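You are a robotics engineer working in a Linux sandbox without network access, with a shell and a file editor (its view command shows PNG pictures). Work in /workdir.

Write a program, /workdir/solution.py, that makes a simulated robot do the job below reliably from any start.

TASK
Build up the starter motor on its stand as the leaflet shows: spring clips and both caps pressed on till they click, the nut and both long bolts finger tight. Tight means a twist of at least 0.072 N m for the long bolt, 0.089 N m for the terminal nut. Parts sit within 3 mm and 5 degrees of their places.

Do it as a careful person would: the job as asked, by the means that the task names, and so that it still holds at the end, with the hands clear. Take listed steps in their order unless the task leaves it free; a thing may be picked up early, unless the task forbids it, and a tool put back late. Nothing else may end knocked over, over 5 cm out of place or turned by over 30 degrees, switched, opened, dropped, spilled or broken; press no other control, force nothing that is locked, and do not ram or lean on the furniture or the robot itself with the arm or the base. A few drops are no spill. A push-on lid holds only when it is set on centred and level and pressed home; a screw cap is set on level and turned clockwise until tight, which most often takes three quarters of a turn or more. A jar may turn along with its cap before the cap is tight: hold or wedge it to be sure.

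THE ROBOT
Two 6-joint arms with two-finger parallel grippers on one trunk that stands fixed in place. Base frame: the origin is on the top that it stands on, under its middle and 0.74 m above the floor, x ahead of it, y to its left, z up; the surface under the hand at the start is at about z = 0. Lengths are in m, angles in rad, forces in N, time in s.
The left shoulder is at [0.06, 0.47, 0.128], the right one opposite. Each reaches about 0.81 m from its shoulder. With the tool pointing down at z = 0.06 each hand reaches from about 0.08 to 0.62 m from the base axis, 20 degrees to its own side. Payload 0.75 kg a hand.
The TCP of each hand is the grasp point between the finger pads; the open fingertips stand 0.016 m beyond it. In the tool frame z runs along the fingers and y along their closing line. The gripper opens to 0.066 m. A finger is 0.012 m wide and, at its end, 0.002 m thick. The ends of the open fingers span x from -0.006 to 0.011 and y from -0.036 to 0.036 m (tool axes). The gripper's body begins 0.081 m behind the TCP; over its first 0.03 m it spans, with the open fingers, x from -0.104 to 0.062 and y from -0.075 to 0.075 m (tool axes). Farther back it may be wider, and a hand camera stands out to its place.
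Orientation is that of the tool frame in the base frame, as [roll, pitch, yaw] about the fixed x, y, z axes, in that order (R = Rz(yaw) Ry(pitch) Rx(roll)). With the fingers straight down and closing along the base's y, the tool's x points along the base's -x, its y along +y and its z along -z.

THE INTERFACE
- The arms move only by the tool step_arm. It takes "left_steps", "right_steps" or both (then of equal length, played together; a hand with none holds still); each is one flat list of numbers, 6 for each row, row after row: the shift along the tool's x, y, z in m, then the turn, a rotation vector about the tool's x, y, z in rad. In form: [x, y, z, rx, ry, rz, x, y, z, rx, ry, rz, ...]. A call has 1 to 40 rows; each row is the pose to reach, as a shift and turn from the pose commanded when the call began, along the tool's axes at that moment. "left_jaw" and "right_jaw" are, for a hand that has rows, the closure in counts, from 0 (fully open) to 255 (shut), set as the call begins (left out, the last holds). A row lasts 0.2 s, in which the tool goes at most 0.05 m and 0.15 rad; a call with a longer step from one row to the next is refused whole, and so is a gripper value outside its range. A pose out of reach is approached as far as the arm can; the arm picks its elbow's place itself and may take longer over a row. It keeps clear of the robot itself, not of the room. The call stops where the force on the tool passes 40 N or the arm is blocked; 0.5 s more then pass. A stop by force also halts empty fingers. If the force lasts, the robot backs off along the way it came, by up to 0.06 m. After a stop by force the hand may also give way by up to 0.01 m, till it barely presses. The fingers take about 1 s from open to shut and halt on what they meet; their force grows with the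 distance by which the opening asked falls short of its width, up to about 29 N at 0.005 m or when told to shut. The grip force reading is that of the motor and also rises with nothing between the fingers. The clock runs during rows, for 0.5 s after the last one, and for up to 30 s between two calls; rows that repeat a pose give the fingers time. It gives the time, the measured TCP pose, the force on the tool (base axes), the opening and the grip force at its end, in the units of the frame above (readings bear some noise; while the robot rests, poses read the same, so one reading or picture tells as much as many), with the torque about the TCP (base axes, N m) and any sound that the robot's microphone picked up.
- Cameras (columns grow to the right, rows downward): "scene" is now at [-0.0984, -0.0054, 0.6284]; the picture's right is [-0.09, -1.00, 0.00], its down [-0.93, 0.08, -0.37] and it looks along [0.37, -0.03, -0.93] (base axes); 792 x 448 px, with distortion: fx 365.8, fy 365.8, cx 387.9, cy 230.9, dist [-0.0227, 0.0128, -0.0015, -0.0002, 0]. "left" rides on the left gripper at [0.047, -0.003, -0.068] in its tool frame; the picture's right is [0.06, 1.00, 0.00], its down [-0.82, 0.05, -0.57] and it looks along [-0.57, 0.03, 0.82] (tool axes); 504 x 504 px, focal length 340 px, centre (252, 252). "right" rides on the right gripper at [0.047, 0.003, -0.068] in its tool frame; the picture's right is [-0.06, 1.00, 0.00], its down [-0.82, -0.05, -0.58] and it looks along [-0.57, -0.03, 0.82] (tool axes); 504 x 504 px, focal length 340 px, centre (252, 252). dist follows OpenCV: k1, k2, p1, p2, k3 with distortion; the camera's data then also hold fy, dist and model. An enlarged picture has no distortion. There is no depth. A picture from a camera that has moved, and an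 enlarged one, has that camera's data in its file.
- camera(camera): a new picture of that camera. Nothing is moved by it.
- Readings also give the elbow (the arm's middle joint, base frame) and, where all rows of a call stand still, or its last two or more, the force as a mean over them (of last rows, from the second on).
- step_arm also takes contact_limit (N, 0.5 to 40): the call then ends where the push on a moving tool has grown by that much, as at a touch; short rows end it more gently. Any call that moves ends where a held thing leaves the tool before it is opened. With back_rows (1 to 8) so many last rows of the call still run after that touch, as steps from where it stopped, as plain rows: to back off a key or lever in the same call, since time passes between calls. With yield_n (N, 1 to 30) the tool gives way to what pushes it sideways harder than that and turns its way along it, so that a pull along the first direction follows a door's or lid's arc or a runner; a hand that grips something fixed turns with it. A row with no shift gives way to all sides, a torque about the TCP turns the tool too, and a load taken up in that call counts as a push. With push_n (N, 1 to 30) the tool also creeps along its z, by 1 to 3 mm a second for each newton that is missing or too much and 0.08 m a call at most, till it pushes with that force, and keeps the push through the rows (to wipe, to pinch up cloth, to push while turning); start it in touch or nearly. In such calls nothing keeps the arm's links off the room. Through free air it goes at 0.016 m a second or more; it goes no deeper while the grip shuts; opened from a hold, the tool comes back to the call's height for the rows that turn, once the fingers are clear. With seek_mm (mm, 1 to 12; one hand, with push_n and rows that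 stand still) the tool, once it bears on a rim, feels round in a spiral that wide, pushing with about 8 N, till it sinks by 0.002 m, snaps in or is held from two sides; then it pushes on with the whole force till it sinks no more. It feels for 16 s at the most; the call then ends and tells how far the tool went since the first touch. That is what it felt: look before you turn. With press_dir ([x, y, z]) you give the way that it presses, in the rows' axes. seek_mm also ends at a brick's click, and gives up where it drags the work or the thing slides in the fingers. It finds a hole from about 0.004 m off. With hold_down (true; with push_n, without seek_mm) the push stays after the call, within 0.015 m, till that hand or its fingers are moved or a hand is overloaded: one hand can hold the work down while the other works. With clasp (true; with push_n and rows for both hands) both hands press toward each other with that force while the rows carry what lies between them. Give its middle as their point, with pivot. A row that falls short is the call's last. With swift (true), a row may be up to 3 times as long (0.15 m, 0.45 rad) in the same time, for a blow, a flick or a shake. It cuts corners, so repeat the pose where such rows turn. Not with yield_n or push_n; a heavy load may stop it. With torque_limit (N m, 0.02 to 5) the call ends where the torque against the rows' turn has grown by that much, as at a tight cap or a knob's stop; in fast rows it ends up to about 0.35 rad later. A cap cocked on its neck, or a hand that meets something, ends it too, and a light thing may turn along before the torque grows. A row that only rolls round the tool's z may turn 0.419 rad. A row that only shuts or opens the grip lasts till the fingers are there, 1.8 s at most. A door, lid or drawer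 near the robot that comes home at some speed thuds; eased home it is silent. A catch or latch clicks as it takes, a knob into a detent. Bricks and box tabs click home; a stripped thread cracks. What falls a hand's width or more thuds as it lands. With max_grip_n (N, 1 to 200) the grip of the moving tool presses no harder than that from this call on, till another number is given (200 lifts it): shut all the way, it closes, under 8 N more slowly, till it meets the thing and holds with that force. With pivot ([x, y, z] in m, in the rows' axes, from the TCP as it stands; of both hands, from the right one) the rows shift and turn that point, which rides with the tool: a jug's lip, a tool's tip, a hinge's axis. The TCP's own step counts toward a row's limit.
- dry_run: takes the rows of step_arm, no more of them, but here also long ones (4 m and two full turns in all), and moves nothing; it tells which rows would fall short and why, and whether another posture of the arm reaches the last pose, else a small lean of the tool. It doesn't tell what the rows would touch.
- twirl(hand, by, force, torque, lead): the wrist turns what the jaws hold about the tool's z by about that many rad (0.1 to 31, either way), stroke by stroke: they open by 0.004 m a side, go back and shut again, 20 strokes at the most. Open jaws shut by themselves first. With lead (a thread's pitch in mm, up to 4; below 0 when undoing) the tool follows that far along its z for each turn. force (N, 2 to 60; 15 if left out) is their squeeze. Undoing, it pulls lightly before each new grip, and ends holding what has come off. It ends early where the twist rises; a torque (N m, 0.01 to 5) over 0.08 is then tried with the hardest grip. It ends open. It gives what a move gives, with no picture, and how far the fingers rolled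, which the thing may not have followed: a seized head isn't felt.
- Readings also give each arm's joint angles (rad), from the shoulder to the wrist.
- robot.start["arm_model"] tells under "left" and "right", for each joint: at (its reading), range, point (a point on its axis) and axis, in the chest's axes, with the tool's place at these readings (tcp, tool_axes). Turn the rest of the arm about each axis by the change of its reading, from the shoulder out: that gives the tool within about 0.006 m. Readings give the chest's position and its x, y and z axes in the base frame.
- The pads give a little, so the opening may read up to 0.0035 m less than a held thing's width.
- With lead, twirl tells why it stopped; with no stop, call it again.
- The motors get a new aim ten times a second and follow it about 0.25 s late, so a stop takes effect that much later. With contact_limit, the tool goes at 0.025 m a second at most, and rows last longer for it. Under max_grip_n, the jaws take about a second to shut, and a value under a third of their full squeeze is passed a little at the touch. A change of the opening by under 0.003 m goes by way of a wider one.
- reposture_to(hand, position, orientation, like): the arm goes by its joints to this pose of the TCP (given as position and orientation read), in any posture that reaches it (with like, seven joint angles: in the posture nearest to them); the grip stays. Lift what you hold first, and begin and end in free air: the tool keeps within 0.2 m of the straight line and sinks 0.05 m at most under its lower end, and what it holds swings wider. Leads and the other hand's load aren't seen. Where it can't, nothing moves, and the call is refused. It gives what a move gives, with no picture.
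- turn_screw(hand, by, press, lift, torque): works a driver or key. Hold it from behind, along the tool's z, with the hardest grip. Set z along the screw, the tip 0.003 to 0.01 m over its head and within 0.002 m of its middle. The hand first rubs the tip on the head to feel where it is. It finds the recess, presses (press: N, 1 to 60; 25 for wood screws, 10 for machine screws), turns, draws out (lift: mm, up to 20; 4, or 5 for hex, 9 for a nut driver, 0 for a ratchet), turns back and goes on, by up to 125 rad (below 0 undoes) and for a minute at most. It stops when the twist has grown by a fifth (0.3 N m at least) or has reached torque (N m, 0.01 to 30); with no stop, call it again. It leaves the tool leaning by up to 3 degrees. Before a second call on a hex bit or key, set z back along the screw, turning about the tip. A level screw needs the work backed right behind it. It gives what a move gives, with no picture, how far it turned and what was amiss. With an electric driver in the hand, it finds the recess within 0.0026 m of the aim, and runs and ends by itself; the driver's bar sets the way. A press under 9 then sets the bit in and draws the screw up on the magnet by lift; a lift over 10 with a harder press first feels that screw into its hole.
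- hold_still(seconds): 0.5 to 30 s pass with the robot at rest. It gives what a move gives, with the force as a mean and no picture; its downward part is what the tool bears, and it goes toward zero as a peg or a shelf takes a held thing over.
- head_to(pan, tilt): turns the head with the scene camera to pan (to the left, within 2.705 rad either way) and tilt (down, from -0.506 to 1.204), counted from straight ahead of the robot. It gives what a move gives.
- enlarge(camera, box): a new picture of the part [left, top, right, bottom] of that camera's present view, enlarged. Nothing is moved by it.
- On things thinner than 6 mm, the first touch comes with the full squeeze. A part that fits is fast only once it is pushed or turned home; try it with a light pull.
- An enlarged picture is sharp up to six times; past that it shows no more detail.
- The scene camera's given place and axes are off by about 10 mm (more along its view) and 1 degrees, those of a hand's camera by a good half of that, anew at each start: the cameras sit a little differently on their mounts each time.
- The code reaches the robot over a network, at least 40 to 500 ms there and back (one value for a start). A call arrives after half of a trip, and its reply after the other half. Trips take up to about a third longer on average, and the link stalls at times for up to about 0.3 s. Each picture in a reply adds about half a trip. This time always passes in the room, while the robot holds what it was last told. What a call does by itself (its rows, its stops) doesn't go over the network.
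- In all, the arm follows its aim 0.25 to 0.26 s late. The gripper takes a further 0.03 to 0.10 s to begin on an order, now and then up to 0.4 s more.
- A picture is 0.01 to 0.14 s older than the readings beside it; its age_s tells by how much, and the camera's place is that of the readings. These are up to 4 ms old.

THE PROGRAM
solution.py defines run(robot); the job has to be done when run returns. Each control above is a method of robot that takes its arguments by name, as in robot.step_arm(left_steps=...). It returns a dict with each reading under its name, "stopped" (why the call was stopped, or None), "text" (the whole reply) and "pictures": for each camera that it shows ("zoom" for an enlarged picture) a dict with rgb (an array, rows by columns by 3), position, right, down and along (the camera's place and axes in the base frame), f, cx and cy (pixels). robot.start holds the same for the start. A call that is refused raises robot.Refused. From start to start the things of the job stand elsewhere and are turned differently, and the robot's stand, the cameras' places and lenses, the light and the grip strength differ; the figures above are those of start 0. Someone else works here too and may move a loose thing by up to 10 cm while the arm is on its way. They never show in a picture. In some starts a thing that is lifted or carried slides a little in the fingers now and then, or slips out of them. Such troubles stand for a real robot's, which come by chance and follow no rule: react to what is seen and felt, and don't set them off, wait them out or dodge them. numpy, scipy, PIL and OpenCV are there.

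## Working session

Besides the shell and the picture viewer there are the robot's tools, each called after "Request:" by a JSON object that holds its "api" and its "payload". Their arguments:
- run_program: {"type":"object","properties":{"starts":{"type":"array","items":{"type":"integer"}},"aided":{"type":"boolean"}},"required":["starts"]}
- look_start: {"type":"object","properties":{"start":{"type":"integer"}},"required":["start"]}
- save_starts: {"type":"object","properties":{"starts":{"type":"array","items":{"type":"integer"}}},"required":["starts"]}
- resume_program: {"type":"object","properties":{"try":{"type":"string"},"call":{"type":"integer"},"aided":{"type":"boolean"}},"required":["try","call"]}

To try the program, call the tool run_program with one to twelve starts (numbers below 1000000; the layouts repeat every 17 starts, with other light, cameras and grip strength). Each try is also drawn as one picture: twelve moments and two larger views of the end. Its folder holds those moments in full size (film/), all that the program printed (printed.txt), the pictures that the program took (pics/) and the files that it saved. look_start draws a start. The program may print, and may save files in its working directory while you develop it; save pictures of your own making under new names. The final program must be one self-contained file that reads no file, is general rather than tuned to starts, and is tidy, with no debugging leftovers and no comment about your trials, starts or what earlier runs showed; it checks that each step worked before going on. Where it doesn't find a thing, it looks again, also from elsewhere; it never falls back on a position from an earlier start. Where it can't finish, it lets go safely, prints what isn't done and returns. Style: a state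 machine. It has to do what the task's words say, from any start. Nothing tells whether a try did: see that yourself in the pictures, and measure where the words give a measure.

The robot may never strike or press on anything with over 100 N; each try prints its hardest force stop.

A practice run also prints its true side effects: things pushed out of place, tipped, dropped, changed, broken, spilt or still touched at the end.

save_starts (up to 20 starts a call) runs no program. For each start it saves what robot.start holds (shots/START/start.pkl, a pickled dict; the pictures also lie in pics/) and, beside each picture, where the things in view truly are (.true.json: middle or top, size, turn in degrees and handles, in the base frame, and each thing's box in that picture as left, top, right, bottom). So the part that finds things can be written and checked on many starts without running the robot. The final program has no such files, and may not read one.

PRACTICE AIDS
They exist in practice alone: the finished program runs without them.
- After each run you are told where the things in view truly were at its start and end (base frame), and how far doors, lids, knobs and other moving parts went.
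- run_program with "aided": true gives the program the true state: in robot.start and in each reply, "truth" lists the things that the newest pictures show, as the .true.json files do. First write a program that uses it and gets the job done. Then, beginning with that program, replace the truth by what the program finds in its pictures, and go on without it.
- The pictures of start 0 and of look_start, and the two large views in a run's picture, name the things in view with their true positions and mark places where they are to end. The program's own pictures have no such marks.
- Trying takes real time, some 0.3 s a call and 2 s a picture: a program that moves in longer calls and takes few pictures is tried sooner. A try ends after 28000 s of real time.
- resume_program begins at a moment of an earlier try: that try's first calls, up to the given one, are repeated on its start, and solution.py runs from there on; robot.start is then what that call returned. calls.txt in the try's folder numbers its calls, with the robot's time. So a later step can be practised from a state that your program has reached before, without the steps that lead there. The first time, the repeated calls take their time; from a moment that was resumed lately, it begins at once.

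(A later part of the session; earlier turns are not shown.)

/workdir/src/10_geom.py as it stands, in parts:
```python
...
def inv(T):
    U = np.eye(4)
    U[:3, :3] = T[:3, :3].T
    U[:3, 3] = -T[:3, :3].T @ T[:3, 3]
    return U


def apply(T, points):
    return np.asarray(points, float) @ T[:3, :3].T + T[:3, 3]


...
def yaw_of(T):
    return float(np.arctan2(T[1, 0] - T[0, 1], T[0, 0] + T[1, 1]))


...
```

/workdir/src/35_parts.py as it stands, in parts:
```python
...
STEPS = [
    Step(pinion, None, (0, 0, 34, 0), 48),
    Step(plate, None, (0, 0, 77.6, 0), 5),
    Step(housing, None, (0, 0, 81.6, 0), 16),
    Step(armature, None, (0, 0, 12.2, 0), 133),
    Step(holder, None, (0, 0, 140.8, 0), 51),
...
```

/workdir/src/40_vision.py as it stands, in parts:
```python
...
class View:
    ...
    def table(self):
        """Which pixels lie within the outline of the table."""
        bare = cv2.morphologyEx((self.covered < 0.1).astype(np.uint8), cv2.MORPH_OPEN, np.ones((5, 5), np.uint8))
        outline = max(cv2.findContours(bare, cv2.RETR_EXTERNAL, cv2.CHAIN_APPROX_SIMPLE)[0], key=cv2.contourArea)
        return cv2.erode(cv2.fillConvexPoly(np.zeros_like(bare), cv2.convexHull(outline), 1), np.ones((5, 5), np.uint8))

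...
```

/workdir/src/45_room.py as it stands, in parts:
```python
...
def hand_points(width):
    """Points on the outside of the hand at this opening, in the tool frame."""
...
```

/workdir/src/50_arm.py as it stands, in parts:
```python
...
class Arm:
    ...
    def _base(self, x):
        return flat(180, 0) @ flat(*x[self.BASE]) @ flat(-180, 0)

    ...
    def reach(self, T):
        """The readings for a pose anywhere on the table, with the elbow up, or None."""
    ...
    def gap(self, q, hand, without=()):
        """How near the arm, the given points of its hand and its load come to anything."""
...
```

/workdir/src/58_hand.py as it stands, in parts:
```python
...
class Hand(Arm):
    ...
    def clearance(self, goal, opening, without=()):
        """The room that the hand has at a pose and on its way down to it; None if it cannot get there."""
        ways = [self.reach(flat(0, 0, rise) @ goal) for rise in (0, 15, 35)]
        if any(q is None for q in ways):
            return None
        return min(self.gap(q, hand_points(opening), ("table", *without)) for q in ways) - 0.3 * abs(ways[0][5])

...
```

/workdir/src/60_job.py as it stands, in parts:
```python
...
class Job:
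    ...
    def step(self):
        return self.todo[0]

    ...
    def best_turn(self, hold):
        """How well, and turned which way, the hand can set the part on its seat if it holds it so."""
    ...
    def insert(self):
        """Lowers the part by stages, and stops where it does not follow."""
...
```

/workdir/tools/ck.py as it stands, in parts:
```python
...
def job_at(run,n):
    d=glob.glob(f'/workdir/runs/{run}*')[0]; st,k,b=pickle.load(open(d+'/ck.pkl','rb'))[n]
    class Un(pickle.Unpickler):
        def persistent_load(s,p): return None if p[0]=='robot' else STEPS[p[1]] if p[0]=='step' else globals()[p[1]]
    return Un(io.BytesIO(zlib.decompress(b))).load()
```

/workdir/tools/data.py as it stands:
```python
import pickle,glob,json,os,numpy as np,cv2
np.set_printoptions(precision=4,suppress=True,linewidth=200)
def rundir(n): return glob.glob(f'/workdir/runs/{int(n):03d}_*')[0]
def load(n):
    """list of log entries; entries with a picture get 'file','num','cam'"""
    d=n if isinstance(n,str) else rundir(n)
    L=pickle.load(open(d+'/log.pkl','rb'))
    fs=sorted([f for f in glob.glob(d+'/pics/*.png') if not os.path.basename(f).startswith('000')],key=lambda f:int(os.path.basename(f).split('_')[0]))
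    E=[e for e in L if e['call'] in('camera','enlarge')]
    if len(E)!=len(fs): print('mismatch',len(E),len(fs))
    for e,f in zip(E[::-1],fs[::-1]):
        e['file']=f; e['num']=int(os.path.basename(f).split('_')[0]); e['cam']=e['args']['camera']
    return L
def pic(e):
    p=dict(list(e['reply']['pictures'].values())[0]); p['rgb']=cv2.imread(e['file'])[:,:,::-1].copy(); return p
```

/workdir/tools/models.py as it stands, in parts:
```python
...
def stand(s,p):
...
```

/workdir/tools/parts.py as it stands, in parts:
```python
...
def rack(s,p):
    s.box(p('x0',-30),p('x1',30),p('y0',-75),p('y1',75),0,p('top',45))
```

```bash
cd /workdir && cat src/40_vision.py src/30_models.py; cat tools/dev.py tools/mk.py tools/fake.py tools/n.sh tools/show.py tools/ck.py
```

```text
# ---------------------------------------------------------------- fitting shapes to pictures

class View:
    """One picture with its camera; T is the camera's pose in whatever frame the caller works in."""

    def __init__(self, picture, T=None):
        self.rgb = picture["rgb"]
        self.f, self.centre = float(picture["f"]), np.array([picture["cx"], picture["cy"]]) - 0.5
        self.size = np.array(self.rgb.shape[1::-1])
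        self.T = T
        if T is None:
            self.T = np.eye(4)
            axes = np.c_[picture["right"], picture["down"], picture["along"]]
            self.T[:3, :3] = Rotation.from_matrix(axes).as_matrix()
            self.T[:3, 3] = 1000 * np.asarray(picture["position"])
        self.tone = cv2.GaussianBlur(np.log(self.rgb.astype(np.float32) + 24), (0, 0), 0.7)
        self.slopes = {}

    @cached_property
    def tint(self):
        """Each pixel's redness, blueness and brightness, beside those of the green table."""
        red, green, blue = self.tone.transpose(2, 0, 1)
        tint = np.dstack([red - green, blue - green, green])
        some = tint[::4, ::4].reshape(-1, 3)
        some = some[some[:, 0] <= np.percentile(some[:, 0], 10) + 0.05]
        return tint - np.median(some, axis=0)

    @cached_property
    def covered(self):
        """How surely each pixel shows something else than the table."""
        red, blue, light = self.tint.transpose(2, 0, 1)
        return np.clip(np.hypot(red, blue) / 0.07 - 0.8, 0, 1).astype(np.float32)

    @cached_property
    def table(self):
        """Which pixels lie within the outline of the table."""
        bare = cv2.morphologyEx((self.covered < 0.1).astype(np.uint8), cv2.MORPH_OPEN, np.ones((5, 5), np.uint8))
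        outline = max(cv2.findContours(bare, cv2.RETR_EXTERNAL, cv2.CHAIN_APPROX_SIMPLE)[0], key=cv2.contourArea)
        return cv2.erode(cv2.fillConvexPoly(np.zeros_like(bare), cv2.convexHull(outline), 1), np.ones((5, 5), np.uint8))

    def project(self, points):
        c = apply(inv(self.T), points)
        return self.centre + self.f * c[..., :2] / np.maximum(c[..., 2:], 1.0)

    def on_level(self, pixel, z):
        """Where the ray through a pixel meets the level z."""
        ray = (np.asarray(pixel) - self.centre) / self.f @ self.T[:3, :2].T + self.T[:3, 2]
        return self.T[:3, 3] + ray * (z - self.T[2, 3]) / np.minimum(ray[..., 2:], -0.05)

    def slope_maps(self, shrink):
        """How much each spot looks like an edge, for each of eight directions, in a shrunk picture."""
        if shrink not in self.slopes:
            size = tuple(int(n) // shrink for n in self.size)
            small = cv2.resize(self.tone[:size[1] * shrink, :size[0] * shrink], size, interpolation=cv2.INTER_AREA)
            gx, gy = (cv2.Sobel(small, cv2.CV_32F, d, 1 - d, scale=1 / 8) for d in (1, 0))
            maps = []
            for a in np.arange(8) * np.pi / 8:
                across = np.linalg.norm(gx * np.cos(a) + gy * np.sin(a), axis=2)
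                along = np.linalg.norm(gy * np.cos(a) - gx * np.sin(a), axis=2)
                strength = np.maximum(across - 1.5 * along, 0)
                maps.append(cv2.GaussianBlur(strength / (strength + 0.04), (0, 0), 0.8))
            self.slopes[shrink] = np.array(maps, np.float32)
        return self.slopes[shrink]


class Trace:
    """The visible edge points of a shape in one view."""

    def __init__(self, view, shape, T, others=()):
        self.view = view
        eye = view.T[:3, 3]
        points, tangents = shape.edges(apply(inv(T), eye))
        world = apply(T, points)
        pixels = view.project(world)
        keep = ((pixels > 3) & (pixels < view.size - 4)).all(1) & ((world - eye) @ view.T[:3, 2] > 15)
        index = np.flatnonzero(keep)
        index = index[~shape.hides(points[index], apply(inv(T), eye))]
        for other, U, grow in others:
            index = index[~other.hides(apply(inv(U), world[index]), apply(inv(U), eye), grow)]
        step = view.project(apply(T, points[index] + 0.1 * tangents[index])) - pixels[index]
        length = np.linalg.norm(step, axis=1)
        scale = view.f / np.linalg.norm(world[index] - eye, axis=1)
        plain = length > 0.025 * scale
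        self.index, self.scale = index[plain], float(np.median(scale)) if len(index) else 1.0
        self.points, self.pixels = points[self.index], pixels[self.index]
        self.normals = (step[plain] / length[plain, None])[:, ::-1] * (1, -1)

    def search(self, reach):
        """Finds the picture's edges that cross each point's normal within reach pixels."""
        steps = np.arange(-int(reach) - 2, int(reach) + 3, dtype=float)
        along = self.normals[:, ::-1] * (1, -1)
        grid = self.pixels[:, None] + steps[:, None] * self.normals[:, None]
        bands = [cv2.remap(self.view.tone, (grid + d * along[:, None]).astype(np.float32), None,
                           cv2.INTER_LINEAR, borderMode=cv2.BORDER_REPLICATE) for d in (-1.5, 0, 1.5)]
        profile = sum(bands) / 3
        across = np.linalg.norm(profile[:, 2:] - profile[:, :-2], axis=2) / 2
        aslant = np.linalg.norm(bands[2] - bands[0], axis=2)[:, 2:-2] / 3
        left, mid, right = across[:, :-2], across[:, 1:-1], across[:, 2:]
        strength = np.where((mid > left) & (mid >= right), np.maximum(mid - aslant - 0.006, 0), 0)
        offsets = steps[2:-2] + 0.5 * (left - right) / np.minimum(left - 2 * mid + right, -1e-9)
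        best = np.argsort(-strength, axis=1)[:, :5]
        strength = np.take_along_axis(strength, best, 1)
        self.offsets = np.where(strength > 0, np.take_along_axis(offsets, best, 1), 0)
        self.weights = strength / (strength + 0.03)

    def pull(self, T, blur):
        """Each point's distance to its likely edge, that match's weight, and how the pose moves it."""
        M = inv(self.view.T) @ T
        c = apply(M, self.points)
        moved = ((self.view.centre + self.view.f * c[:, :2] / c[:, 2:] - self.pixels) * self.normals).sum(1)
        gaps = self.offsets - moved[:, None]
        likely = self.weights * np.exp(-0.5 * (gaps / blur) ** 2)
        total = likely.sum(1)
        push = np.c_[self.normals, -(self.normals * c[:, :2]).sum(1) / c[:, 2]] * self.view.f / c[:, 2:] @ M[:3, :3]
        return ((likely * gaps).sum(1) / (total + 1e-9), total ** 2 / (total + 0.1) / np.maximum(total, 1),
                np.c_[push, np.cross(self.points, push)], likely.max(1))


@dataclass
class Fit:
    """A pose found in pictures."""
    prior: np.ndarray
    T: np.ndarray
    score: float = 0.0          # the share of its edges that show
    count: int = 0              # how many points of them are in view
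    seen: np.ndarray = None     # the pose by the pictures alone
    doubt: np.ndarray = None    # and its covariance


def blend(prior, cov, seen, doubt):
    """The likeliest pose, given two estimates of it."""
    step = cov @ np.linalg.solve(cov + doubt, twist(inv(prior) @ seen))
    return prior @ pose(step[:3], step[3:])


def refine(views, shape, T, prior, cov, others=(), reaches=(6, 3, 2)):
    """Draws the shape's edges onto the pictures' edges, from T on, within what the prior pose allows."""
    firmness = np.linalg.inv(cov)
    for reach in reaches:
        traces = [t for t in (Trace(view, shape, T, others) for view in views) if len(t.index) >= 6]
        if not traces:
            return Fit(prior, prior)
        for trace in traces:
            trace.search(reach + 1)
        for blur in np.linspace(reach * 0.6, max(reach * 0.3, 0.8), 5):
            H, g, shown, last = np.linalg.inv(spread(50, 50, 50, 30, 30, 30)), np.zeros(6), [], T
            for trace in traces:
                gap, weight, J, best = trace.pull(T, blur)
                weight = weight / (0.5 * blur) ** 2 / max(2.0, len(gap) / 60)
                H += J.T @ (J * weight[:, None])
                g += J.T @ (weight * gap)
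                shown.append(best)
            step = np.linalg.solve(H + firmness, g - firmness @ twist(inv(prior) @ T))
            T = T @ pose(step[:3], step[3:])
    shown, step = np.concatenate(shown), np.linalg.solve(H, g)
    return Fit(prior, T, float(shown.mean()), len(shown), last @ pose(step[:3], step[3:]),
               np.linalg.inv(H) + model_doubt(traces[0].points, apply(inv(T), views[0].T[:3, 3])))


def model_doubt(points, eye):
    """What a shape's own small faults do to its fitted pose: mostly to its distance and its turn."""
    middle = points.mean(0)
    angle = 0.08 / np.sqrt(points.var(0).sum())
    cov = np.diag([0.05 ** 2] * 3 + [angle ** 2] * 3)
    cov[:3, :3] += np.outer(eye - middle, eye - middle) * angle ** 2
    return carried(cov, pose(middle))


def slide(view, shape, T, radius, others=(), count=3):
    """Slides the shape's picture about within radius pixels; gives the best (score, shift) pairs."""
    trace = Trace(view, shape, T, others)
    if len(trace.index) < 6:
        return []
    shrink = int(np.clip(radius / 14, 1, 4))
    n = int(radius / shrink) + 1
    maps = view.slope_maps(shrink)
    some = np.linspace(0, len(trace.index) - 1, min(len(trace.index), 400)).astype(int)
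    way = np.round(np.arctan2(trace.normals[some, 1], trace.normals[some, 0]) * 8 / np.pi).astype(int) % 8
    x, y = np.round((trace.pixels[some] + 0.5) / shrink - 0.5).astype(int).T
    steps = np.arange(-n, n + 1)
    rows, columns = np.clip(y[:, None] + steps, 0, maps.shape[1] - 1), np.clip(x[:, None] + steps, 0, maps.shape[2] - 1)
    score = maps[way[:, None, None], rows[:, :, None], columns[:, None, :]].mean(0)
    peaks = np.argwhere(score >= cv2.dilate(score, np.ones((5, 5), np.uint8)))
    peaks = peaks[np.argsort(-score[tuple(peaks.T)])[:count]]
    return [(float(score[i, j]), shrink * np.array([steps[j], steps[i]], float)) for i, j in peaks]


def locate(views, shape, prior, cov, others=(), turns=(0,), tries=3):
    """Searches round the prior pose, turned each of the given ways, and refines the likeliest places."""
    view, middle = views[0], shape.points.mean(0)
    found = []
    for turn in turns:
        seed, doubt = prior @ flat(0, 0, 0, turn), carried(cov, flat(0, 0, 0, -turn))
        at = view.project(apply(seed, middle))
        J = np.array([(view.project(apply(seed @ pose(d[:3], d[3:]), middle)) - at) * 1e3 for d in np.eye(6) * 1e-3]).T
        blur = J @ doubt @ J.T + np.eye(2)
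        radius = min(3 * np.sqrt(np.linalg.eigvalsh(blur)[-1]), 160)
        for score, shift in slide(view, shape, seed, radius, others, tries):
            step = doubt @ J.T @ np.linalg.solve(blur, shift)
            odd = shift @ np.linalg.solve(blur, shift)
            found.append((score / (1 + odd / 60), seed @ pose(step[:3], step[3:]), seed, doubt))
    found.sort(key=lambda one: -one[0])
    fits = [refine(views, shape, T, seed, doubt, others) for _, T, seed, doubt in found[:tries]]
    return max(fits, key=lambda fit: fit.score, default=Fit(prior, prior))


def patches(view, tint, radius, height):
    """Places on the table where the picture has a patch of this tint and size, the plainest first."""
    size = radius * view.f / np.linalg.norm(view.on_level(view.size / 2, 0) - view.T[:3, 3])
    like = view.covered * view.table / (1 + (((view.tint - tint) / (0.15, 0.15, 0.8)) ** 2).sum(2)).astype(np.float32)
    patch = cv2.GaussianBlur(like, (0, 0), 0.7 * size) - 0.8 * cv2.GaussianBlur(like, (0, 0), 1.6 * size)
    peaks = np.argwhere((patch >= cv2.dilate(patch, np.ones((2 * int(size) + 1,) * 2, np.uint8))) & (patch > 0.04))
    places = view.on_level(peaks[np.argsort(-patch[tuple(peaks.T)]), ::-1], height)
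    return [at for at in places if at[0] < 540 and abs(at[1]) < 540]


def silhouette(view, shape, T):
    """How well the shape covers a patch on the table and no more than it, and that patch's tint."""
    pixels = view.project(apply(T, shape.edges(apply(inv(T), view.T[:3, 3]))[0]))
    rim = max(2, int(4 * view.f / np.linalg.norm(T[:3, 3] - view.T[:3, 3])))
    low, high = np.clip([pixels.min(0) - 2 * rim, pixels.max(0) + 2 * rim], 0, view.size - 1).astype(int)
    step = 1 + (high - low).max() // 70
    x, y = np.meshgrid(*(np.arange(a, b + 1, step) for a, b in zip(low, high)))
    ground = view.on_level(np.c_[x.ravel(), y.ravel()], -1)
    inside = shape.hides(apply(inv(T), ground), apply(inv(T), view.T[:3, 3])).reshape(x.shape)
    if inside.sum() < 9:
        return 0.0, np.zeros(3)
    near = cv2.dilate(inside.astype(np.uint8), np.ones((2 * (rim // step + 1) + 1,) * 2, np.uint8)) > 0
    covered = view.covered[y, x]
    share = covered[inside].sum() / (inside.sum() + covered[near & ~inside].sum())
    return float(share), np.median(view.tint[y, x][inside], axis=0)


# ---------------------------------------------------------------- the motor and its parts
# Each part's frame lies under its middle as it stands. The stand's frame lies on the table under the
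# motor's axis, with the solenoid toward -y.

EARS, BIG_STUD, SMALL_STUD = ((43.2, 0), (-43.2, 0)), (0, -62.2), (0, -83.3)
BOX_TURNS = np.radians((45, 135, -135, -45))


def stand_shape():
    s = Shape(2.5)
    s.box(-70.1, 70.1, -115.2, 75.2, 0, 3.9, "t")
    for at in ((-57.2, -102.3), (57.2, -102.3), (-57.2, 62.2), (57.2, 62.2)):
        s.turned([(6.2, 6)], fill=[(4, 6, 10)], at=at)
    s.turned([(37.05, 81.3), (33, 81.3), (32, 80.2), (28, 77.3), (28, 69.3), (20.7, 62.1)],
             [(37.05, 77.3, 81.3, 32), (37.05, 53, 77.3, 28)], [(28, 43, 53)])
    for at in EARS:
        s.turned([(5.7, 81.4)], [(7.3, 65, 81)], at=at)
    for at in ((-36.5, 36.1), (-44.5, -36.3), (35.7, 36.1)):
        s.turned([(9.3, 50.6)], fill=[(9.3, 43, 50.6)], at=at)
    s.prism([(-43, 42), (-52, -40), (0, -32), (40, 0), (42, 42)], 43, 49, "")
    s.turned([(19.7, 140)], [(19.7, 123, 139), (20.9, 83, 123)], [(22, 53, 78)], at=(0, -71.2))
    s.turned([(3, 161.7)], [(3.75, 146, 160.7)], [(7, 141, 144)], at=BIG_STUD)
    return s.turned([(3, 150.6)], [(3.85, 141, 149.6)], at=SMALL_STUD)


def rack_shape():
    s = Shape(3)
    s.box(-31.6, 31.6, -74.2, 74.2, 0, 53.5)
    return s


def holder_shape():
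    s = Shape(1.5).turned([(35, 7.2), (31.1, 8.1), (14, 8.1)], fill=[(35, 4, 8, 14)])
    for at in EARS:
        s.turned([(8, 8), (3.8, 7.1)], fill=[(8, 4, 7.9, 3.8)], at=at)
    s.turned([(9.05, 7.1), (4.95, 7.1)], fill=[(9, 4, 7, 5)], at=BIG_STUD)
    s.box(-6.3, 6.3, -45.4, -37.2, 4, 8, "t")
    s.box(-5.5, 5.5, -54, -34, 4, 7, "")
    for turn in BOX_TURNS:
        s.box(15, 28.5, 4.5, 5.9, 8, 16, "", turn)
        s.box(15, 28.5, -5.9, -4.5, 8, 16, "", turn)
        s.box(27.1, 28.5, -4.5, 4.5, 8, 16, "", turn)
        rim = apply(flat(0, 0, 16, turn), [(15, 5.25, 0), (27.8, 5.25, 0), (27.8, -5.25, 0), (15, -5.25, 0)])
        for a, b in zip(rim, rim[1:]):
            s.line(a, b)
    return s


def cover_shape():
    s = Shape(1.5).turned([(35.5, 0.4), (35.5, 30.5), (34, 32), (11, 32), (11, 44.7), (9.8, 46), (5.35, 46)],
                          [(35.5, 0.4, 30.5), (11, 32, 44.7, 5.3)], [(34, 30.5, 32), (9.8, 44.7, 46, 5.3)])
    for at in EARS:
        s.turned([(7.4, 0.7), (7.4, 31.7)], [(7.4, 0.7, 31.7)], at=at)
    return s


def brush_shape():
    s = Shape(0.7)
    s.box(-5.85, 5.85, -3.9, 3.9, 0, 15.5)
    return s


def clip_shape():
    s = Shape(0.8)
    s.box(-5.95, 5.95, -8.15, 8.15, 17, 18.4, "t")
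    s.box(-2.8, 2.8, -4.8, 4.8, 18.4, 23.5, "")
    for side in (1, -1):
        s.box(-5.95, 5.95, 6.85 * side, 8.15 * side, 0, 17, "bs")
    return s


def nut_shape():
    s = Shape(0.8).turned([(7.9, 1.4), (4.4, 15.8)], fill=[(7.8, 0, 1.4)])
    s.hexagon(13, 1.5, 15.75, edges="ts")
    return s


def bolt_shape():
    s = Shape(0.8).turned([(6.3, 108.7), (2.3, 0.5)], fill=[(6.2, 108, 109.3)])
    s.hexagon(9.85, 109.5, 116.5, edges="ts")
    s.spacing = 2.0
    return s.turned(walls=[(2.35, 0.5, 108)])


PINION = Shape(1.5).turned([(20, 17.2), (20, 28.8), (18, 30.9), (10, 30.9), (10, 42.5), (7.7, 43), (5.7, 41)],
                           [(20, 17.2, 28.8), (10, 30.9, 42.5, 5.7)], [(18, 28.8, 30.9), (11, 0, 17.2)])
PLATE = Shape(1.5).turned([(31.5, 0.9), (31.5, 7.4), (30, 9), (10.4, 9), (10.4, 18.5), (7.35, 19), (5.35, 17)],
                          [(31.5, 0.9, 7.4), (10.4, 9, 18.5, 5.35)], [(30, 7.4, 9)])
HOUSING = Shape(2).turned([(35, 0.3), (35, 63.9), (32, 63.4)], [(35, 0.3, 63.5, 32)], [(32, 12, 51, 26)])
ARMATURE = Shape(1.5).turned([(4.9, 2), (24, 89.2), (24, 120.7), (12.35, 133.5), (12.35, 154.8), (5, 156.7), (3.1, 178)],
                             [(5, 2, 78), (24, 89.2, 120.7), (12.35, 133.5, 154.8), (5, 156.7, 176)],
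                             [(19, 78, 89.2), (19, 120.7, 129), (9, 154.8, 156.5)])
COLLAR = Shape(1).turned([(9.5, 0.3), (9.5, 6.5), (6.5, 7), (5.5, 6), (5.5, 1)], [(9.5, 0.3, 6.5, 5.5)])
GREY_CAP = Shape(1).turned([(13.4, 0.2), (13.4, 9.7)], [(13.4, 0.2, 9.7)])
RED_CAP = Shape(1).turned([(7.5, 0.4), (7.5, 12.3), (7.5, 15.5)], [(7.5, 0.4, 15.5)])
STAND, RACK, HOLDER, COVER = stand_shape(), rack_shape(), holder_shape(), cover_shape()
BRUSH, CLIP, NUT, BOLT = brush_shape(), clip_shape(), nut_shape(), bolt_shape()


# ---------------------------------------------------------------- development only
import pickle, time, traceback, io, base64, zlib
np.set_printoptions(precision=1,suppress=True,linewidth=200)
LOG=[]; FITS=[]; SERVO=[]; CK={}; NOTE=open('note.txt','w'); CTX={'job':None,'t':0}
NAMES={id(v):k for k,v in list(globals().items()) if isinstance(v,(Shape,Kind))}
def note(*a):
    print(LOG[-1]['n'] if LOG else 0,*a,file=NOTE); NOTE.flush()
def tw(T):
    t=twist(T); return np.r_[t[:3],np.degrees(t[3:])].round(2)
class Rec:
    def __init__(s,robot,n=0): s.r=robot; s.start=robot.start; s.n=n; s.Refused=robot.Refused; s.keep('start',{},robot.start)
    def keep(s,name,k,r):
        e={a:b for a,b in r.items() if a not in('pictures','arm_model')}
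        e['pictures']={c:{a:b for a,b in p.items() if a!='rgb'} for c,p in r.get('pictures',{}).items()}
        CTX['t']=r.get('time_s',CTX['t'])
        if 'truth' in r: CTX['truth']=r['truth']
        LOG.append(dict(n=s.n,call=name,args=dict(k),reply=e,wall=time.time()))
    def __getattr__(s,name):
        def f(**k):
            s.n+=1
            r=getattr(s.r,name)(**k); s.keep(name,k,r)
            if r.get('stopped'): note('STOPPED',name,r['stopped'])
            odd=[l for l in r.get('text','').splitlines() if not l.startswith(('stopped','left_','right_','time_s','chest','head pan','left joints','right joints','stops so','every row','taken'))]
            if odd and name not in('camera','enlarge','dry_run'): note('  said:',' | '.join(odd)[:400])
            return r
        return f
def fmt(x):
    if isinstance(x,np.ndarray): return str(tw(x) if x.shape==(4,4) else x)
    if isinstance(x,(float,np.floating)): return f'{x:.1f}'
    if isinstance(x,list): return str([getattr(k,'name',k) for k in x])
    return str(x)
def truth_of(job,T):
    """nearest true thing, in the stand's frame of this run"""
    if not CTX.get('truth'): return ''
    W=job.table.stand@inv(flat(185.5,5))
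    t=min(CTX['truth'],key=lambda t:np.linalg.norm(apply(W,(t['centre'][0]*1e3,t['centre'][1]*1e3,t['foot_top_z'][0]*1e3))-T[:3,3]))
    return f"TRUE {t['name'][-8:]} {np.array(t['centre'][:2])*1e3-(185.5,5)} z{[round(1e3*z) for z in t['foot_top_z']]} yaw {t['yaw']} tilt {t['tilt']}"
def log(what,who,*a):
    if what in('sight','held','fingers'):
        view,shape,fit,others=a; nm=NAMES.get(id(shape),'fingers' if what=='fingers' else 'motor')
        FITS.append(dict(n=LOG[-1]['n'],what=what,name=nm,cam=view.T.copy(),shape=shape if nm in('motor','fingers') else None,fit=dict(fit.__dict__),others=[(NAMES.get(id(o),who.width),U,g) for o,U,g in others]))
        if FITS[-1]['shape'] is not None: FITS[-1]['shape']=dict(shape.__dict__)
        d=inv(fit.prior)@fit.T
        note('   ',what,nm,round(fit.score,2),fit.count,tw(d),'±',np.sqrt(np.diag(fit.doubt))[:5]*[1,1,1,57,57] if fit.doubt is not None else '')
    elif what=='follow':
        start,path,push,rest,moved=a; SERVO.append(dict(n=LOG[-1]['n'],side=who.side,start=start,path=np.array(path),push=push,rest=rest,moved=moved,heading=who.heading.copy(),q=who.q.copy(),qc=who.solve(who.command,who.q),load=who.loads(who.q),part=who.part.kind.name if who.part else None,rise=who.chain(who.q)[2][2],trim=who.trim.copy()))
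    elif what=='verify':
        seat,T,seen=a; S=who.table.stand
        note(' ',what,'felt',tw(inv(flat(*seat[:3,3]))@T@inv(flat(0,0,0,yaw_of(seat)))),'seen',None if seen is None else tw(inv(flat(*seat[:3,3]))@seen@inv(flat(0,0,0,yaw_of(seat)))),truth_of(who,T))
    elif what=='part':
        note(' ',what,tw(inv(a[0])@a[1]),(inv(who.table.stand)@a[1])[:3,3],round(np.degrees(yaw_of(a[1]))),truth_of(who,a[1]))
    else: note(' ',what,*map(fmt,a))
class Pk(pickle.Pickler):
    def persistent_id(s,o):
        if isinstance(o,Rec): return ('robot',0)
        if isinstance(o,type) and globals().get(o.__name__) is o: return ('name',o.__name__)
        if isinstance(o,(Kind,Shape)) and id(o) in NAMES: return ('name',NAMES[id(o)])
        if isinstance(o,Step): return ('step',STEPS.index(o))
def checkpoint(job,state):
    b=io.BytesIO(); Pk(b).dump(job); CK[job.robot.n]=(state.__name__,len(STEPS)-len(job.todo),zlib.compress(b.getvalue()))
    note(f"[{CTX['t']:.0f}s]",state.__name__.upper(),job.todo[0].kind.name if job.todo and state.__name__=='choose' else '')
    if STOP(job,state.__name__): raise SystemExit
    if state.__name__=='choose': save()
def save(): pickle.dump(LOG,open('log.pkl','wb')); pickle.dump(SERVO,open('servo.pkl','wb')); pickle.dump(FITS,open('fits.pkl','wb')); pickle.dump(CK,open('ck.pkl','wb'))
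def restore(blob,robot):
    class Un(pickle.Unpickler):
        def persistent_load(s,p): return robot if p[0]=='robot' else STEPS[p[1]] if p[0]=='step' else globals()[p[1]]
    return Un(io.BytesIO(zlib.decompress(blob))).load()
def run(robot):
    try:
        if RESUME:
            n,state,blob=RESUME; job=restore(base64.b64decode(blob),Rec(robot,n)); HOOK(job); job.run(getattr(job,state))
        else:
            job=Job(Rec(robot)); HOOK(job); job.run(job.prepare)
    except SystemExit: pass
    except Exception: note(traceback.format_exc()); print(traceback.format_exc()[-600:])
    finally: save()
RESUME=None
STOP=lambda job,state: False
HOOK=lambda job: None
"""mk.py [--stop N] [--resume rundir call] [--extra file]: development build"""
import sys,glob,pickle,base64
a=sys.argv[1:]; src=''.join(open(f).read() for f in sorted(glob.glob('/workdir/src/[1-6]*.py')))+open('/workdir/tools/dev.py').read()
if '--stop' in a: src+=f"STOP=lambda job,state: len(STEPS)-len(job.todo)>={a[a.index('--stop')+1]}\n"
if '--resume' in a:
    d,n=a[a.index('--resume')+1:][:2]; d=glob.glob(f'/workdir/runs/{d}*')[0]; ck=pickle.load(open(d+'/ck.pkl','rb')); st,k,b=ck[int(n)]
    src+=f"RESUME=({n},{st!r},{base64.b64encode(b)!r})\n"; print(d,n,st,k)
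if '--extra' in a: src+=open(a[a.index('--extra')+1]).read()
open('/workdir/solution.py','w').write(src)
"""kinematic stand-in for dry-running the job offline (reach errors, typos): fake.py START"""
import sys,pickle,json,numpy as np,os,time
sys.path.insert(0,'/workdir'); sys.path.insert(0,'/workdir/tools'); N=int(sys.argv[1]); os.makedirs(f'/tmp/fake{N}',exist_ok=True); os.chdir(f'/tmp/fake{N}')
from data import load,pic
import solution as S
from scipy.spatial.transform import Rotation
real=S.locate
def locate(views,shape,prior,cov,others=(),turns=(0,),tries=3):
    if views[0].rgb.any(): return real(views,shape,prior,cov,others,turns,tries)
    t=S.Trace(views[0],shape,prior,others); return S.Fit(prior,prior,0.7 if len(t.index)>5 else 0,len(t.index),prior,S.spread(.2,.2,.2,.2,.2,.2))
S.locate=locate
S.HOOK=lambda job: globals().update(JOB=job)
class F:
    Refused=RuntimeError
    def __init__(s):
        s.start=pickle.load(open(f'/workdir/shots/{N}/start.pkl','rb')); s.pics=[pic(e) for e in load(f'/workdir/runs/011_start{N}') if 'file' in e]; s.k=0
        s.A={h:S.Arm(s,h,None) for h in('left','right')}; s.r=dict(s.start); s.cmd={h:a.command for h,a in s.A.items()}; s.r['time_s']=0
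    def step_arm(s,**k):
        for h,a in s.A.items():
            if h+'_steps' in k:
                st=np.reshape(k[h+'_steps'],(-1,6)); d=np.diff(np.vstack([np.zeros(6),st]),axis=0)
                assert len(st)<=40 and np.linalg.norm(d[:,:3],axis=1).max()<=.05 and np.linalg.norm(d[:,3:],axis=1).max()<=(.15 if st[:,:5].any() else .419),'row too long'
                for r in st:
                    T=s.cmd[h]@S.pose(r[:3]*1e3,r[3:]); q=a.solve(T,a.q); a.q=a.q if q is None else q
                s.cmd[h]=T; H=JOB.hands[h]; a.q=a.q-H.lag(a.q,H.heading); s.r['text']='heard: snap'; s.r['stopped']='torque' if 'torque_limit' in k and np.random.rand()<.4 else None; s.r[h+'_wrist_torque']=[0,0,.22]; T=a.chain(a.q)[0]; s.r['time_s']+=0.8+0.2*len(st)
                s.r[h+'_position']=T[:3,3]/1e3; s.r[h+'_orientation']=Rotation.from_matrix(T[:3,:3]).as_euler('xyz'); s.r[h+'_joint angles']=np.insert(a.q,2,0)
                if h+'_jaw' in k: s.r[h+'_width']=max(0.066*(1-k[h+'_jaw']/255),JOB.part.kind.width/1e3 if JOB.part else 0)
        return dict(s.r,pictures={})
    def camera(s,camera,name=None):
        if camera=='scene': p=s.pics[s.k%3]; s.k+=1
        else:
            p=dict(s.start['pictures'][camera]); a=s.A[camera]; T=a.chain(a.q)[0]@a.lens; p.update(position=T[:3,3]/1e3,right=T[:3,0],down=T[:3,1],along=T[:3,2]); p['rgb']=p['rgb']*0
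        s.r['time_s']+=0.5
        return dict(stopped=None,text='',pictures={name or camera:p})
    def enlarge(s,camera,box): return s.camera(camera,'zoom')
    def dry_run(s,**k): return dict(stopped=None,text='every row is in reach')
    def reposture_to(s,hand,position,orientation,like): s.cmd[hand]=S.pose(np.array(position)*1e3,Rotation.from_euler('xyz',orientation).as_rotvec()); return dict(s.r,stopped=None,pictures={})
    def __getattr__(s,n): return lambda **k: dict(s.r,pictures={})
t=time.time(); S.run(F()); print(len(S.LOG),'calls',round(time.time()-t),'s')
#!/bin/bash
# n.sh run [from] [to]: the gist of a run's notes
awk -v a=${2:-0} -v b=${3:-99999} '!($1 ~ /^[0-9]+$/) || ($1>=a && $1<=b)' /workdir/runs/$1*/note.txt | grep -v "sight motor\|sight HOLDER\|sight ARMA\|sight COVER\| guard \| grip [0-9-]\|GRASP\|BRING\|RELEASE\|VERIFY\|BOOK\|INSERT\|ALIGN\|APPROACH\|BACK_OFF\|  said" | sed 's/ ±.*//; s/  */ /g; s/\[ /[/g; s/ *$//' | cut -c1-150 | awk '{n=$1; if(n==p){$1=""; printf " |%s",$0} else printf "\n%s",$0; p=n} END{print ""}'
"""show.py run calls... [--sc 2] [--crop 400] [--only NAME] [--raw]: pictures with the fits drawn in"""
import sys; sys.path.insert(0,'/workdir/tools')
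from lib import *
def opt(a,name,default,f=float):
    if name in a: i=a.index(name); v=f(a[i+1]); del a[i:i+2]; return v
    return default
def shape_of(f):
    if f['shape'] is not None: s=Shape(); s.__dict__.update(f['shape']); return s
    return globals()[f['name']]
def others_of(f): return [(globals()[o] if isinstance(o,str) else fingers(o),U,g) for o,U,g in f['others']]
def fits(d): return pickle.load(open(d+'/fits.pkl','rb'))
def rd(r): return glob.glob(f'/workdir/runs/{r}*')[0]
if __name__=='__main__':
    a=sys.argv[1:]; sc=opt(a,'--sc',1.0); crop=opt(a,'--crop',None,int); only=opt(a,'--only',None,str); cols=opt(a,'--cols',3,int); raw='--raw' in a; a=[x for x in a if x!='--raw']
    ims=[]
    for x in a:
        if '_' in x: d=rd(x); L={e['n']:e for e in load(d)}; F=fits(d); continue
        n=int(x); v=View(pic(L[n])); ff=[f for f in F if f['n']==n and (only is None or f['name']==only)]
        im=cv2.resize(v.rgb[:,:,::-1],None,fx=sc,fy=sc,interpolation=cv2.INTER_CUBIC).copy(); c=None
        for k,f in enumerate(ff):
            v.T=f['cam']; t=Trace(v,shape_of(f),f['fit']['T'],others_of(f))
            if c is None and len(t.pixels): c=t.pixels.mean(0)*sc
            for p in t.pixels*(not raw):
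                q=np.round((p+0.5)*sc-0.5).astype(int); im[q[1]:q[1]+1+(sc>1.9),q[0]:q[0]+1+(sc>1.9)]=[(0,255,255),(255,0,255),(255,255,0),(0,255,0)][k%4]
        if crop:
            c=np.array([252,270])*sc if c is None else c; x0,y0=np.clip(c-crop/2,0,np.array(im.shape[1::-1])-crop).astype(int); im=im[y0:y0+crop,x0:x0+crop].copy()
        cv2.putText(im,str(n),(3,14),0,0.45,(255,255,255),1); ims.append(im)
    sheet(ims,min(cols,len(ims)))
"""load a checkpoint offline"""
import sys,os; sys.path.insert(0,'/workdir/tools')
from lib import *
import io,zlib
def job_at(run,n):
    d=glob.glob(f'/workdir/runs/{run}*')[0]; st,k,b=pickle.load(open(d+'/ck.pkl','rb'))[n]
    class Un(pickle.Unpickler):
        def persistent_load(s,p): return None if p[0]=='robot' else STEPS[p[1]] if p[0]=='step' else globals()[p[1]]
    return Un(io.BytesIO(zlib.decompress(b))).load()
```

```bash
cd /workdir && python tools/mk.py && (python tools/fake.py 1 > /tmp/f1.txt 2>&1 & python tools/fake.py 7 > /tmp/f7.txt 2>&1; wait); tail -3 /tmp/f1.txt /tmp/f7.txt; grep -h "CHOOSE\|grips\|trouble" /tmp/fake1/note.txt | cut -c1-100 | paste -sd' ' | sed 's/[0-9]* \[/\n[/g'; cat tools/lib.py; ls runs
```

```text
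[4s] CHOOSE drive pinion 20   grips 13.5 0.0 40 
[61s] CHOOSE centre plate 44   grips 13.5 0.0 41 
[83s] CHOOSE field housing 61   grips 13.5 0.0 23 
[107s] CHOOSE armature 92   grips 13.5 16.0 44.7 
[184s] CHOOSE brush holder 129   grips 13.5 0.0 66.0 
[219s] CHOOSE terminal nut 154   grips 13.5 0.0 33 
[289s] CHOOSE brush 194   grips 13.5 0.0 28 
[319s] CHOOSE brush 213   grips 13.5 0.0 28 
[351s] CHOOSE brush 231   grips 2.9 22.9 18 
[378s] CHOOSE brush 249   grips -11.0 22.9 28 
[402s] CHOOSE spring clip 267   grips 13.2 0.0 36.3 
[429s] CHOOSE spring clip 286   grips 13.4 0.0 36.3 
[462s] CHOOSE spring clip 306   grips 11.2 11.5 36.3 
[490s] CHOOSE spring clip 325   grips -6.6 11.5 36.3 
[517s] CHOOSE thrust collar 345   grips 9.0 22.9 39 
[561s] CHOOSE end cover 367   grips 13.5 0.0 42 
[594s] CHOOSE long bolt 391   grips 13.5 16.0 30 
[686s] CHOOSE long bolt 443   grips 13.5 16.0 30 
[767s] CHOOSE red cap 491   grips 13.5 0.0 35 
[797s] CHOOSE grey cap 510   grips 13.5 0.0 46.8 
[823s] CHOOSE 
"""offline access to the sources"""
import glob,sys
sys.path.insert(0,'/workdir/tools')
from data import *
for _f in sorted(glob.glob('/workdir/src/[0-6]*.py')):
    exec(compile(open(_f).read(),_f,'exec'))
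def overlay(view,items,sc=1,crop=None,label=None):
    im=cv2.resize(view.rgb[:,:,::-1],None,fx=sc,fy=sc,interpolation=cv2.INTER_CUBIC).copy()
    cols=[(0,255,255),(255,0,255),(255,255,0),(0,255,0),(0,128,255)]
    allp=[]
    for k,it in enumerate(items):
        sh,T=it[:2]; t=Trace(view,sh,T,it[2] if len(it)>2 else ())
        for p in t.pixels:
            q=(p+0.5)*sc-0.5; x,y=int(round(q[0])),int(round(q[1])); im[y:y+1+(sc>1.9),x:x+1+(sc>1.9)]=cols[k%5]
        allp.append(t.pixels)
    if crop is not None:
        c=(np.vstack(allp[:1]).mean(0)*sc).astype(int) if len(allp[0]) else np.array(im.shape[1::-1])//2
        x=int(np.clip(c[0]-crop//2,0,max(0,im.shape[1]-crop))); y=int(np.clip(c[1]-crop//2,0,max(0,im.shape[0]-crop))); im=im[y:y+crop,x:x+crop].copy()
    if label: cv2.putText(im,str(label),(3,14),0,0.45,(255,255,255),1)
    return im
def sheet(ims,cols,out='/tmp/a.png'):
    h=max(i.shape[0] for i in ims); w=max(i.shape[1] for i in ims); rows=(len(ims)+cols-1)//cols
    W=np.zeros((h*rows,w*cols,3),np.uint8)
    for k,i in enumerate(ims): W[(k//cols)*h:(k//cols)*h+i.shape[0],(k%cols)*w:(k%cols)*w+i.shape[1]]=i
    cv2.imwrite(out,W)
def tw(T): 
    t=twist(T); return np.r_[t[:3],np.degrees(t[3:])].round(2)
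002_start0
003_start0
004_start0
005_start0
006_start0
007_start0
008_start0
009_start0
010_start0
011_start1
011_start11
011_start13
011_start2
011_start3
011_start5
011_start7
011_start9
012_start0
013_start0
014_start0
015_start0
015_start1
015_start2
015_start3
016_start1
017_start1
018_start1
019_start1tail: option used in invalid context -- 3
```

View /workdir/start0/pics/000_scene.png

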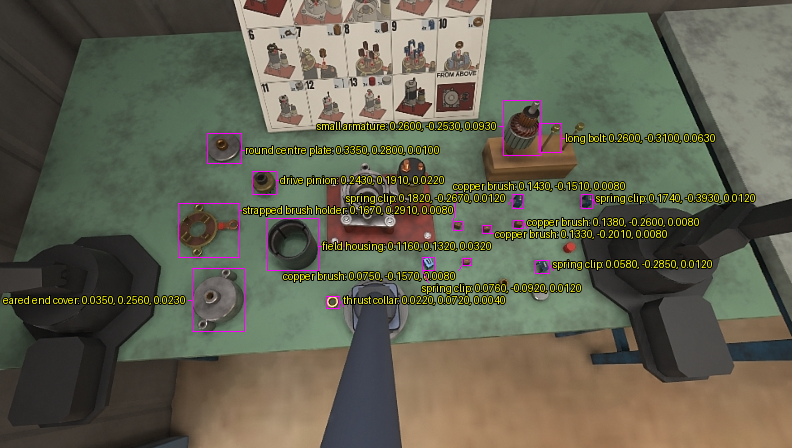

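```bash
cd /workdir && cat > /tmp/g.py <<'E'
import sys; sys.path.insert(0,'/workdir/tools')
from lib import *
import io,zlib
log=lambda *a:None
def job_from(d,n):
    st,k,b=pickle.load(open(d+'/ck.pkl','rb'))[n]
    class Un(pickle.Unpickler):
        def persistent_load(s,p): return None if p[0]=='robot' else STEPS[p[1]] if p[0]=='step' else globals()[p[1]]
    return Un(io.BytesIO(zlib.decompress(b))).load()
np.set_printoptions(precision=1,suppress=True,linewidth=200)
d='/tmp/fake1'; ck=pickle.load(open(d+'/ck.pkl','rb'))
ns=[n for n,(st,k,b) in ck.items() if st=='approach']; print(ns)
job=job_from(d,ns[6])
for p in job.table.loose: print(p.kind.name,p.T[:2,3],round(np.degrees(yaw_of(p.T))))
print('stand',job.table.stand[:2,3],'rack',job.table.rack[:2,3])
for n in (ns[8],ns[9],ns[13]):
    job=job_from(d,n); hand=job.hand; kind=job.part.kind; print(n,kind.name,job.part.T[:2,3],round(np.degrees(yaw_of(job.part.T))),job.step.aims)
    for lean in (0,-.2,.2,-.4,.4):
        for turn in (0,np.pi):
            grip=kind.grip(turn,lean); T=job.part.T@grip; q=hand.reach(T)
            if q is None: print('  ',lean,turn,'no reach'); continue
            pts=apply(T,hand_points(kind.width+10)); gaps={}
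            for name in job.table.room.things:
                if name in('table',job.part): continue
                gaps[getattr(getattr(name,'kind',None),'name',name)]=round(job.table.room.gap(pts,[o for o in job.table.room.things if o is not name]),1)
            print('  ',lean,round(turn),'q6',round(q[5],1),'room',hand.clearance(T,kind.width+10,(job.part,)),sorted(gaps.items(),key=lambda a:a[1])[:2],job.best_turn(inv(grip)))
E
python /tmp/g.py
```

```text
[19, 43, 60, 91, 128, 153, 193, 212, 230, 248, 266, 285, 305, 324, 344, 366, 390, 442, 490, 509]
long bolt [ 248.  -327.6] -3
long bolt [ 246.7 -367.5] -3
end cover [ 46.5 275. ] -8
brush [ 151.3 -315.9] 133
brush [  77.  -161.7] 87
grey cap [ -30.1 -248.9] 2
spring clip [ 110.3 -350.6] 71
red cap [  11.1 -302.3] -6
spring clip [ 160.2 -414. ] 50
brush [ 185.9 -248.2] 103
spring clip [ 169.3 -167.1] 131
spring clip [ 147.9 -211.5] 126
thrust collar [-7.1 67. ] -2
brush [ 101.5 -383.5] 70
stand [180.9  -9.5] rack [ 247.  -310.9]
230 brush [ 185.9 -248.2] 103 (np.float64(45.0),)
   0 0 q6 -0.7 room -2.1199290155557904 [('rack', -1.9), ('spring clip', 28.3)] (np.float64(2.4248790953387362), np.float64(3.141592653589793))
   0 3 q6 2.4 room -1.6275619061030246 [('rack', -0.9), ('long bolt', 12.4)] (np.float64(2.4248790953387362), np.float64(0.0))
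   -0.2 0 q6 -1.1 room -4.260146144702013 [('rack', -3.9), ('spring clip', 32.6)] (np.float64(2.2356615259266635), np.float64(3.141592653589793))
   -0.2 3 q6 2.6 room 1.6934149017382971 [('rack', 2.5), ('spring clip', 18.8)] (np.float64(2.2356615259266635), np.float64(0.0))
   0.2 0 q6 -0.6 room 1.1281758933024275 [('rack', 1.3), ('stand', 2.7)] (np.float64(2.347264075678782), np.float64(3.141592653589793))
   0.2 3 q6 2.1 room -3.599150882429568 [('rack', -3.0), ('long bolt', 1.8)] (np.float64(2.3472640756787815), np.float64(0.0))
   -0.4 0 q6 -1.5 room -6.160991300521132 [('rack', -5.7), ('long bolt', 31.4)] (np.float64(1.9593595639271846), np.float64(3.141592653589793))
   -0.4 3 q6 2.7 room 4.852773552060761 [('rack', 5.7), ('spring clip', 14.0)] (np.float64(1.9593595639271846), np.float64(0.0))
   0.4 0 q6 -0.4 room -14.034029930260248 [('stand', -13.9), ('rack', 3.8)] (np.float64(2.2128506203805363), np.float64(3.141592653589793))
   0.4 3 q6 1.6 room -5.278221380870515 [('rack', -4.8), ('long bolt', 1.4)] (np.float64(2.2128506203805363), np.float64(0.0))
248 brush [ 101.5 -383.5] 70 (np.float64(135.0),)
   0 0 q6 -0.1 room -34.578688046489084 [('right', -34.5), ('pole', 40.0)] (np.float64(1.9438898148144252), np.float64(3.141592653589793))
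   0 3.141592653589793 no reach
   -0.2 0 q6 -0.2 room -54.72406699292761 [('right', -54.7), ('pole', 40.0)] (np.float64(1.6716589831092952), np.float64(3.141592653589793))
   -0.2 3.141592653589793 no reach
   0.2 0 q6 -0.1 room -16.344025142876554 [('right', -16.3), ('pole', 40.0)] (np.float64(1.8273438634049222), np.float64(3.141592653589793))
   0.2 3 q6 2.9 room -63.22507059915047 [('right', -62.3), ('pole', 40.0)] (np.float64(1.8273438634049224), np.float64(0.0))
   -0.4 0 q6 -0.8 room -64.70568620665419 [('right', -64.5), ('pole', 40.0)] (np.float64(1.3427107960418814), np.float64(3.141592653589793))
   -0.4 3.141592653589793 no reach
   0.4 0 q6 -0.0 room -10.997044498613285 [('right', -11.0), ('rack', 39.1)] (np.float64(1.6730224160600216), np.float64(3.141592653589793))
   0.4 3.141592653589793 no reach
324 spring clip [ 160.2 -414. ] 50 (np.float64(135.0),)
   0 0 q6 -0.4 room -12.454864584961737 [('right', -12.3), ('long bolt', 6.6)] (np.float64(1.9434931832284195), np.float64(3.141592653589793))
   0 3 q6 2.8 room -51.309375657235826 [('right', -50.5), ('long bolt', 33.8)] (np.float64(1.9434931832284195), np.float64(0.0))
   -0.2 0 q6 -0.6 room -27.626313475819657 [('right', -27.4), ('long bolt', 24.4)] (np.float64(1.6763494859487538), np.float64(3.141592653589793))
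   -0.2 3 q6 2.9 room -44.193195090952976 [('right', -43.3), ('long bolt', 22.0)] (np.float64(1.6763494859487538), np.float64(0.0))
   0.2 0 q6 -0.2 room -7.386284655150291 [('right', -7.3), ('long bolt', 6.3)] (np.float64(1.82091441033112), np.float64(3.141592653589793))
   0.2 3 q6 2.5 room -51.57995431803632 [('right', -50.8), ('pole', 40.0)] (np.float64(1.82091441033112), np.float64(0.0))
   -0.4 0 q6 -1.2 room -46.51382258365646 [('right', -46.1), ('pole', 40.0)] (np.float64(1.353630506014615), np.float64(3.141592653589793))
   -0.4 3 q6 3.0 room -19.872082761849565 [('right', -19.0), ('rack', 12.5)] (np.float64(1.353630506014615), np.float64(0.0))
   0.4 0 q6 -0.2 room -7.002513674691266 [('right', -7.0), ('long bolt', 4.2)] (np.float64(1.6579061159417807), np.float64(3.141592653589793))
   0.4 3 q6 1.9 room -53.36270614426378 [('right', -52.8), ('pole', 40.0)] (np.float64(1.6579061159417807), np.float64(0.0))
```

```bash
cd /workdir && ls shots/1 shots/1/pics; python - <<'E'
import json,glob,numpy as np
for n in range(17):
    th={}
    for f in glob.glob(f'/workdir/shots/{n}/pics/*.true.json'):
        d=json.load(open(f)); d=d['things'] if isinstance(d,dict) and 'things' in d else d
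        for t in d: th[(t['name'],tuple(np.round(t['centre'][:2],3)))]=t
    out=[]
    for (nm,c),t in th.items():
        c=np.array(c)*1e3; r=min(np.linalg.norm(c-(60,s*470)) for s in(1,-1)); p=np.linalg.norm(c)
        sh=(60,np.sign(c[1])*470); b=np.degrees(np.arctan2(*(c-sh)[::-1]))
        if r<150: out.append(f"{nm.split()[-1]} r{r:.0f} rel{(t['yaw']-b+90)%180-90:.0f}")
        if p<100: out.append(f"{nm.split()[-1]} POLE{p:.0f}")
    print(n,len(th),out)
E
```

```text
shots/1:
pics
start.pkl

shots/1/pics:
000_left.json
000_left.png
000_left.true.json
000_right.json
000_right.png
000_right.true.json
000_scene.json
000_scene.png
000_scene.true.json
0 16 ['collar POLE75', 'clip r138 rel43']
1 16 ['collar POLE76', 'brush r115 rel11', 'clip r148 rel10', 'clip r135 rel22']
2 16 []
3 16 []
4 16 ['collar POLE94', 'clip POLE74']
5 16 ['clip r149 rel-11']
6 16 []
7 16 ['clip POLE95']
8 16 ['collar POLE99']
9 16 []
10 16 ['collar POLE96']
11 16 []
12 16 ['clip r115 rel-8']
13 16 ['collar POLE78', 'clip r133 rel19']
14 16 ['brush r137 rel41', 'clip POLE99']
15 16 []
16 16 ['clip r124 rel26']
```

```bash
cd /workdir && cat > /tmp/g.py <<'E'
import sys; sys.path.insert(0,'/workdir/tools')
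from ck import *
np.set_printoptions(precision=1,suppress=True,linewidth=200)
for r in ('015_start0','015_start1','015_start2','015_start3','019_start1'):
    d=glob.glob(f'/workdir/runs/{r}*')[0]; ck=pickle.load(open(d+'/ck.pkl','rb'))
    try:
        job=job_at(r,max(ck))
    except Exception as e: print(r,e); continue
    for h in job.hands.values():
        print(r,h.side,'stand',job.table.stand[:2,3],round(np.degrees(yaw_of(job.table.stand)),1),'in base',(inv(h._base(h.x))@job.table.stand)[:3,3],round(np.degrees(yaw_of(inv(h._base(h.x))@job.table.stand)),1),'sd',np.sqrt(np.diag(h.P))[:4]*[1,1,1,57])
E
python /tmp/g.py; ls runs/011_start1 runs/011_start1/pics; python - <<'E'
import json
for n in (0,1,2,3):
    d=json.load(open(f'/workdir/shots/{n}/pics/000_scene.true.json'))
    print(type(d), (list(d.keys()) if isinstance(d,dict) else [t['name'] for t in d]))
E
```

```text
015_start0 left stand [182.9   5.1] -1.2 in base [187.4   7.1   0.2] -0.1 sd [6.6 1.6 0.7 0.8]
015_start0 right stand [182.9   5.1] -1.2 in base [192.9   3.    0.9] -0.6 sd [6.5 1.9 0.8 0.8]
015_start1 left stand [180.4  -9.5] -1.5 in base [176.    1.4  -0.2] -0.8 sd [6.6 1.7 0.6 0.8]
015_start1 right stand [180.4  -9.5] -1.5 in base [201.9   0.1  -0.4] -1.6 sd [5.9 1.6 0.7 0.7]
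015_start2 left stand [195.4  14.4] 0.3 in base [188.5   6.4   1.4] 0.5 sd [6.6 1.7 0.7 0.8]
015_start2 right stand [195.4  14.4] 0.3 in base [202.1   5.8   2. ] -0.8 sd [6.  1.6 0.7 0.7]
015_start3 left stand [188.7  21. ] -0.2 in base [194.7   6.3   4.5] 0.9 sd [6.4 1.7 1.1 0.8]
015_start3 right stand [188.7  21. ] -0.2 in base [188.7  21.    0. ] -0.2 sd [15.  15.   1.5  1.4]
019_start1 left stand [180.4  -9.5] -1.5 in base [176.7   1.    0.4] -0.9 sd [6.5 1.6 0.5 0.8]
019_start1 right stand [180.4  -9.5] -1.5 in base [199.9   1.4  -1.5] -1.4 sd [5.7 1.5 0.5 0.7]
runs/011_start1:
calls.txt
film
film.png
log.pkl
note.txt
pics
printed.txt
solution.py

runs/011_start1/pics:
000_left.json
000_left.png
000_right.json
000_right.png
000_scene.json
000_scene.png
004_scene.json
004_scene.png
005_zoom.json
005_zoom.png
006_zoom.json
006_zoom.png
<class 'dict'> ['time_s', 'things']
<class 'dict'> ['time_s', 'things']
<class 'dict'> ['time_s', 'things']
<class 'dict'> ['time_s', 'things']
```

```bash
cd /workdir && python - <<'E'
import cv2,numpy as np
a=cv2.imread('runs/011_start1/pics/005_zoom.png'); b=cv2.imread('runs/011_start1/pics/006_zoom.png'); print(a.shape,b.shape)
h=min(a.shape[0],b.shape[0]); im=np.hstack([a[:h],b[:h]]); im=(255*(im/255.)**0.7).astype(np.uint8); cv2.imwrite('/tmp/a.png',im)
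E
```

```text
(447, 792, 3) (447, 792, 3)
```

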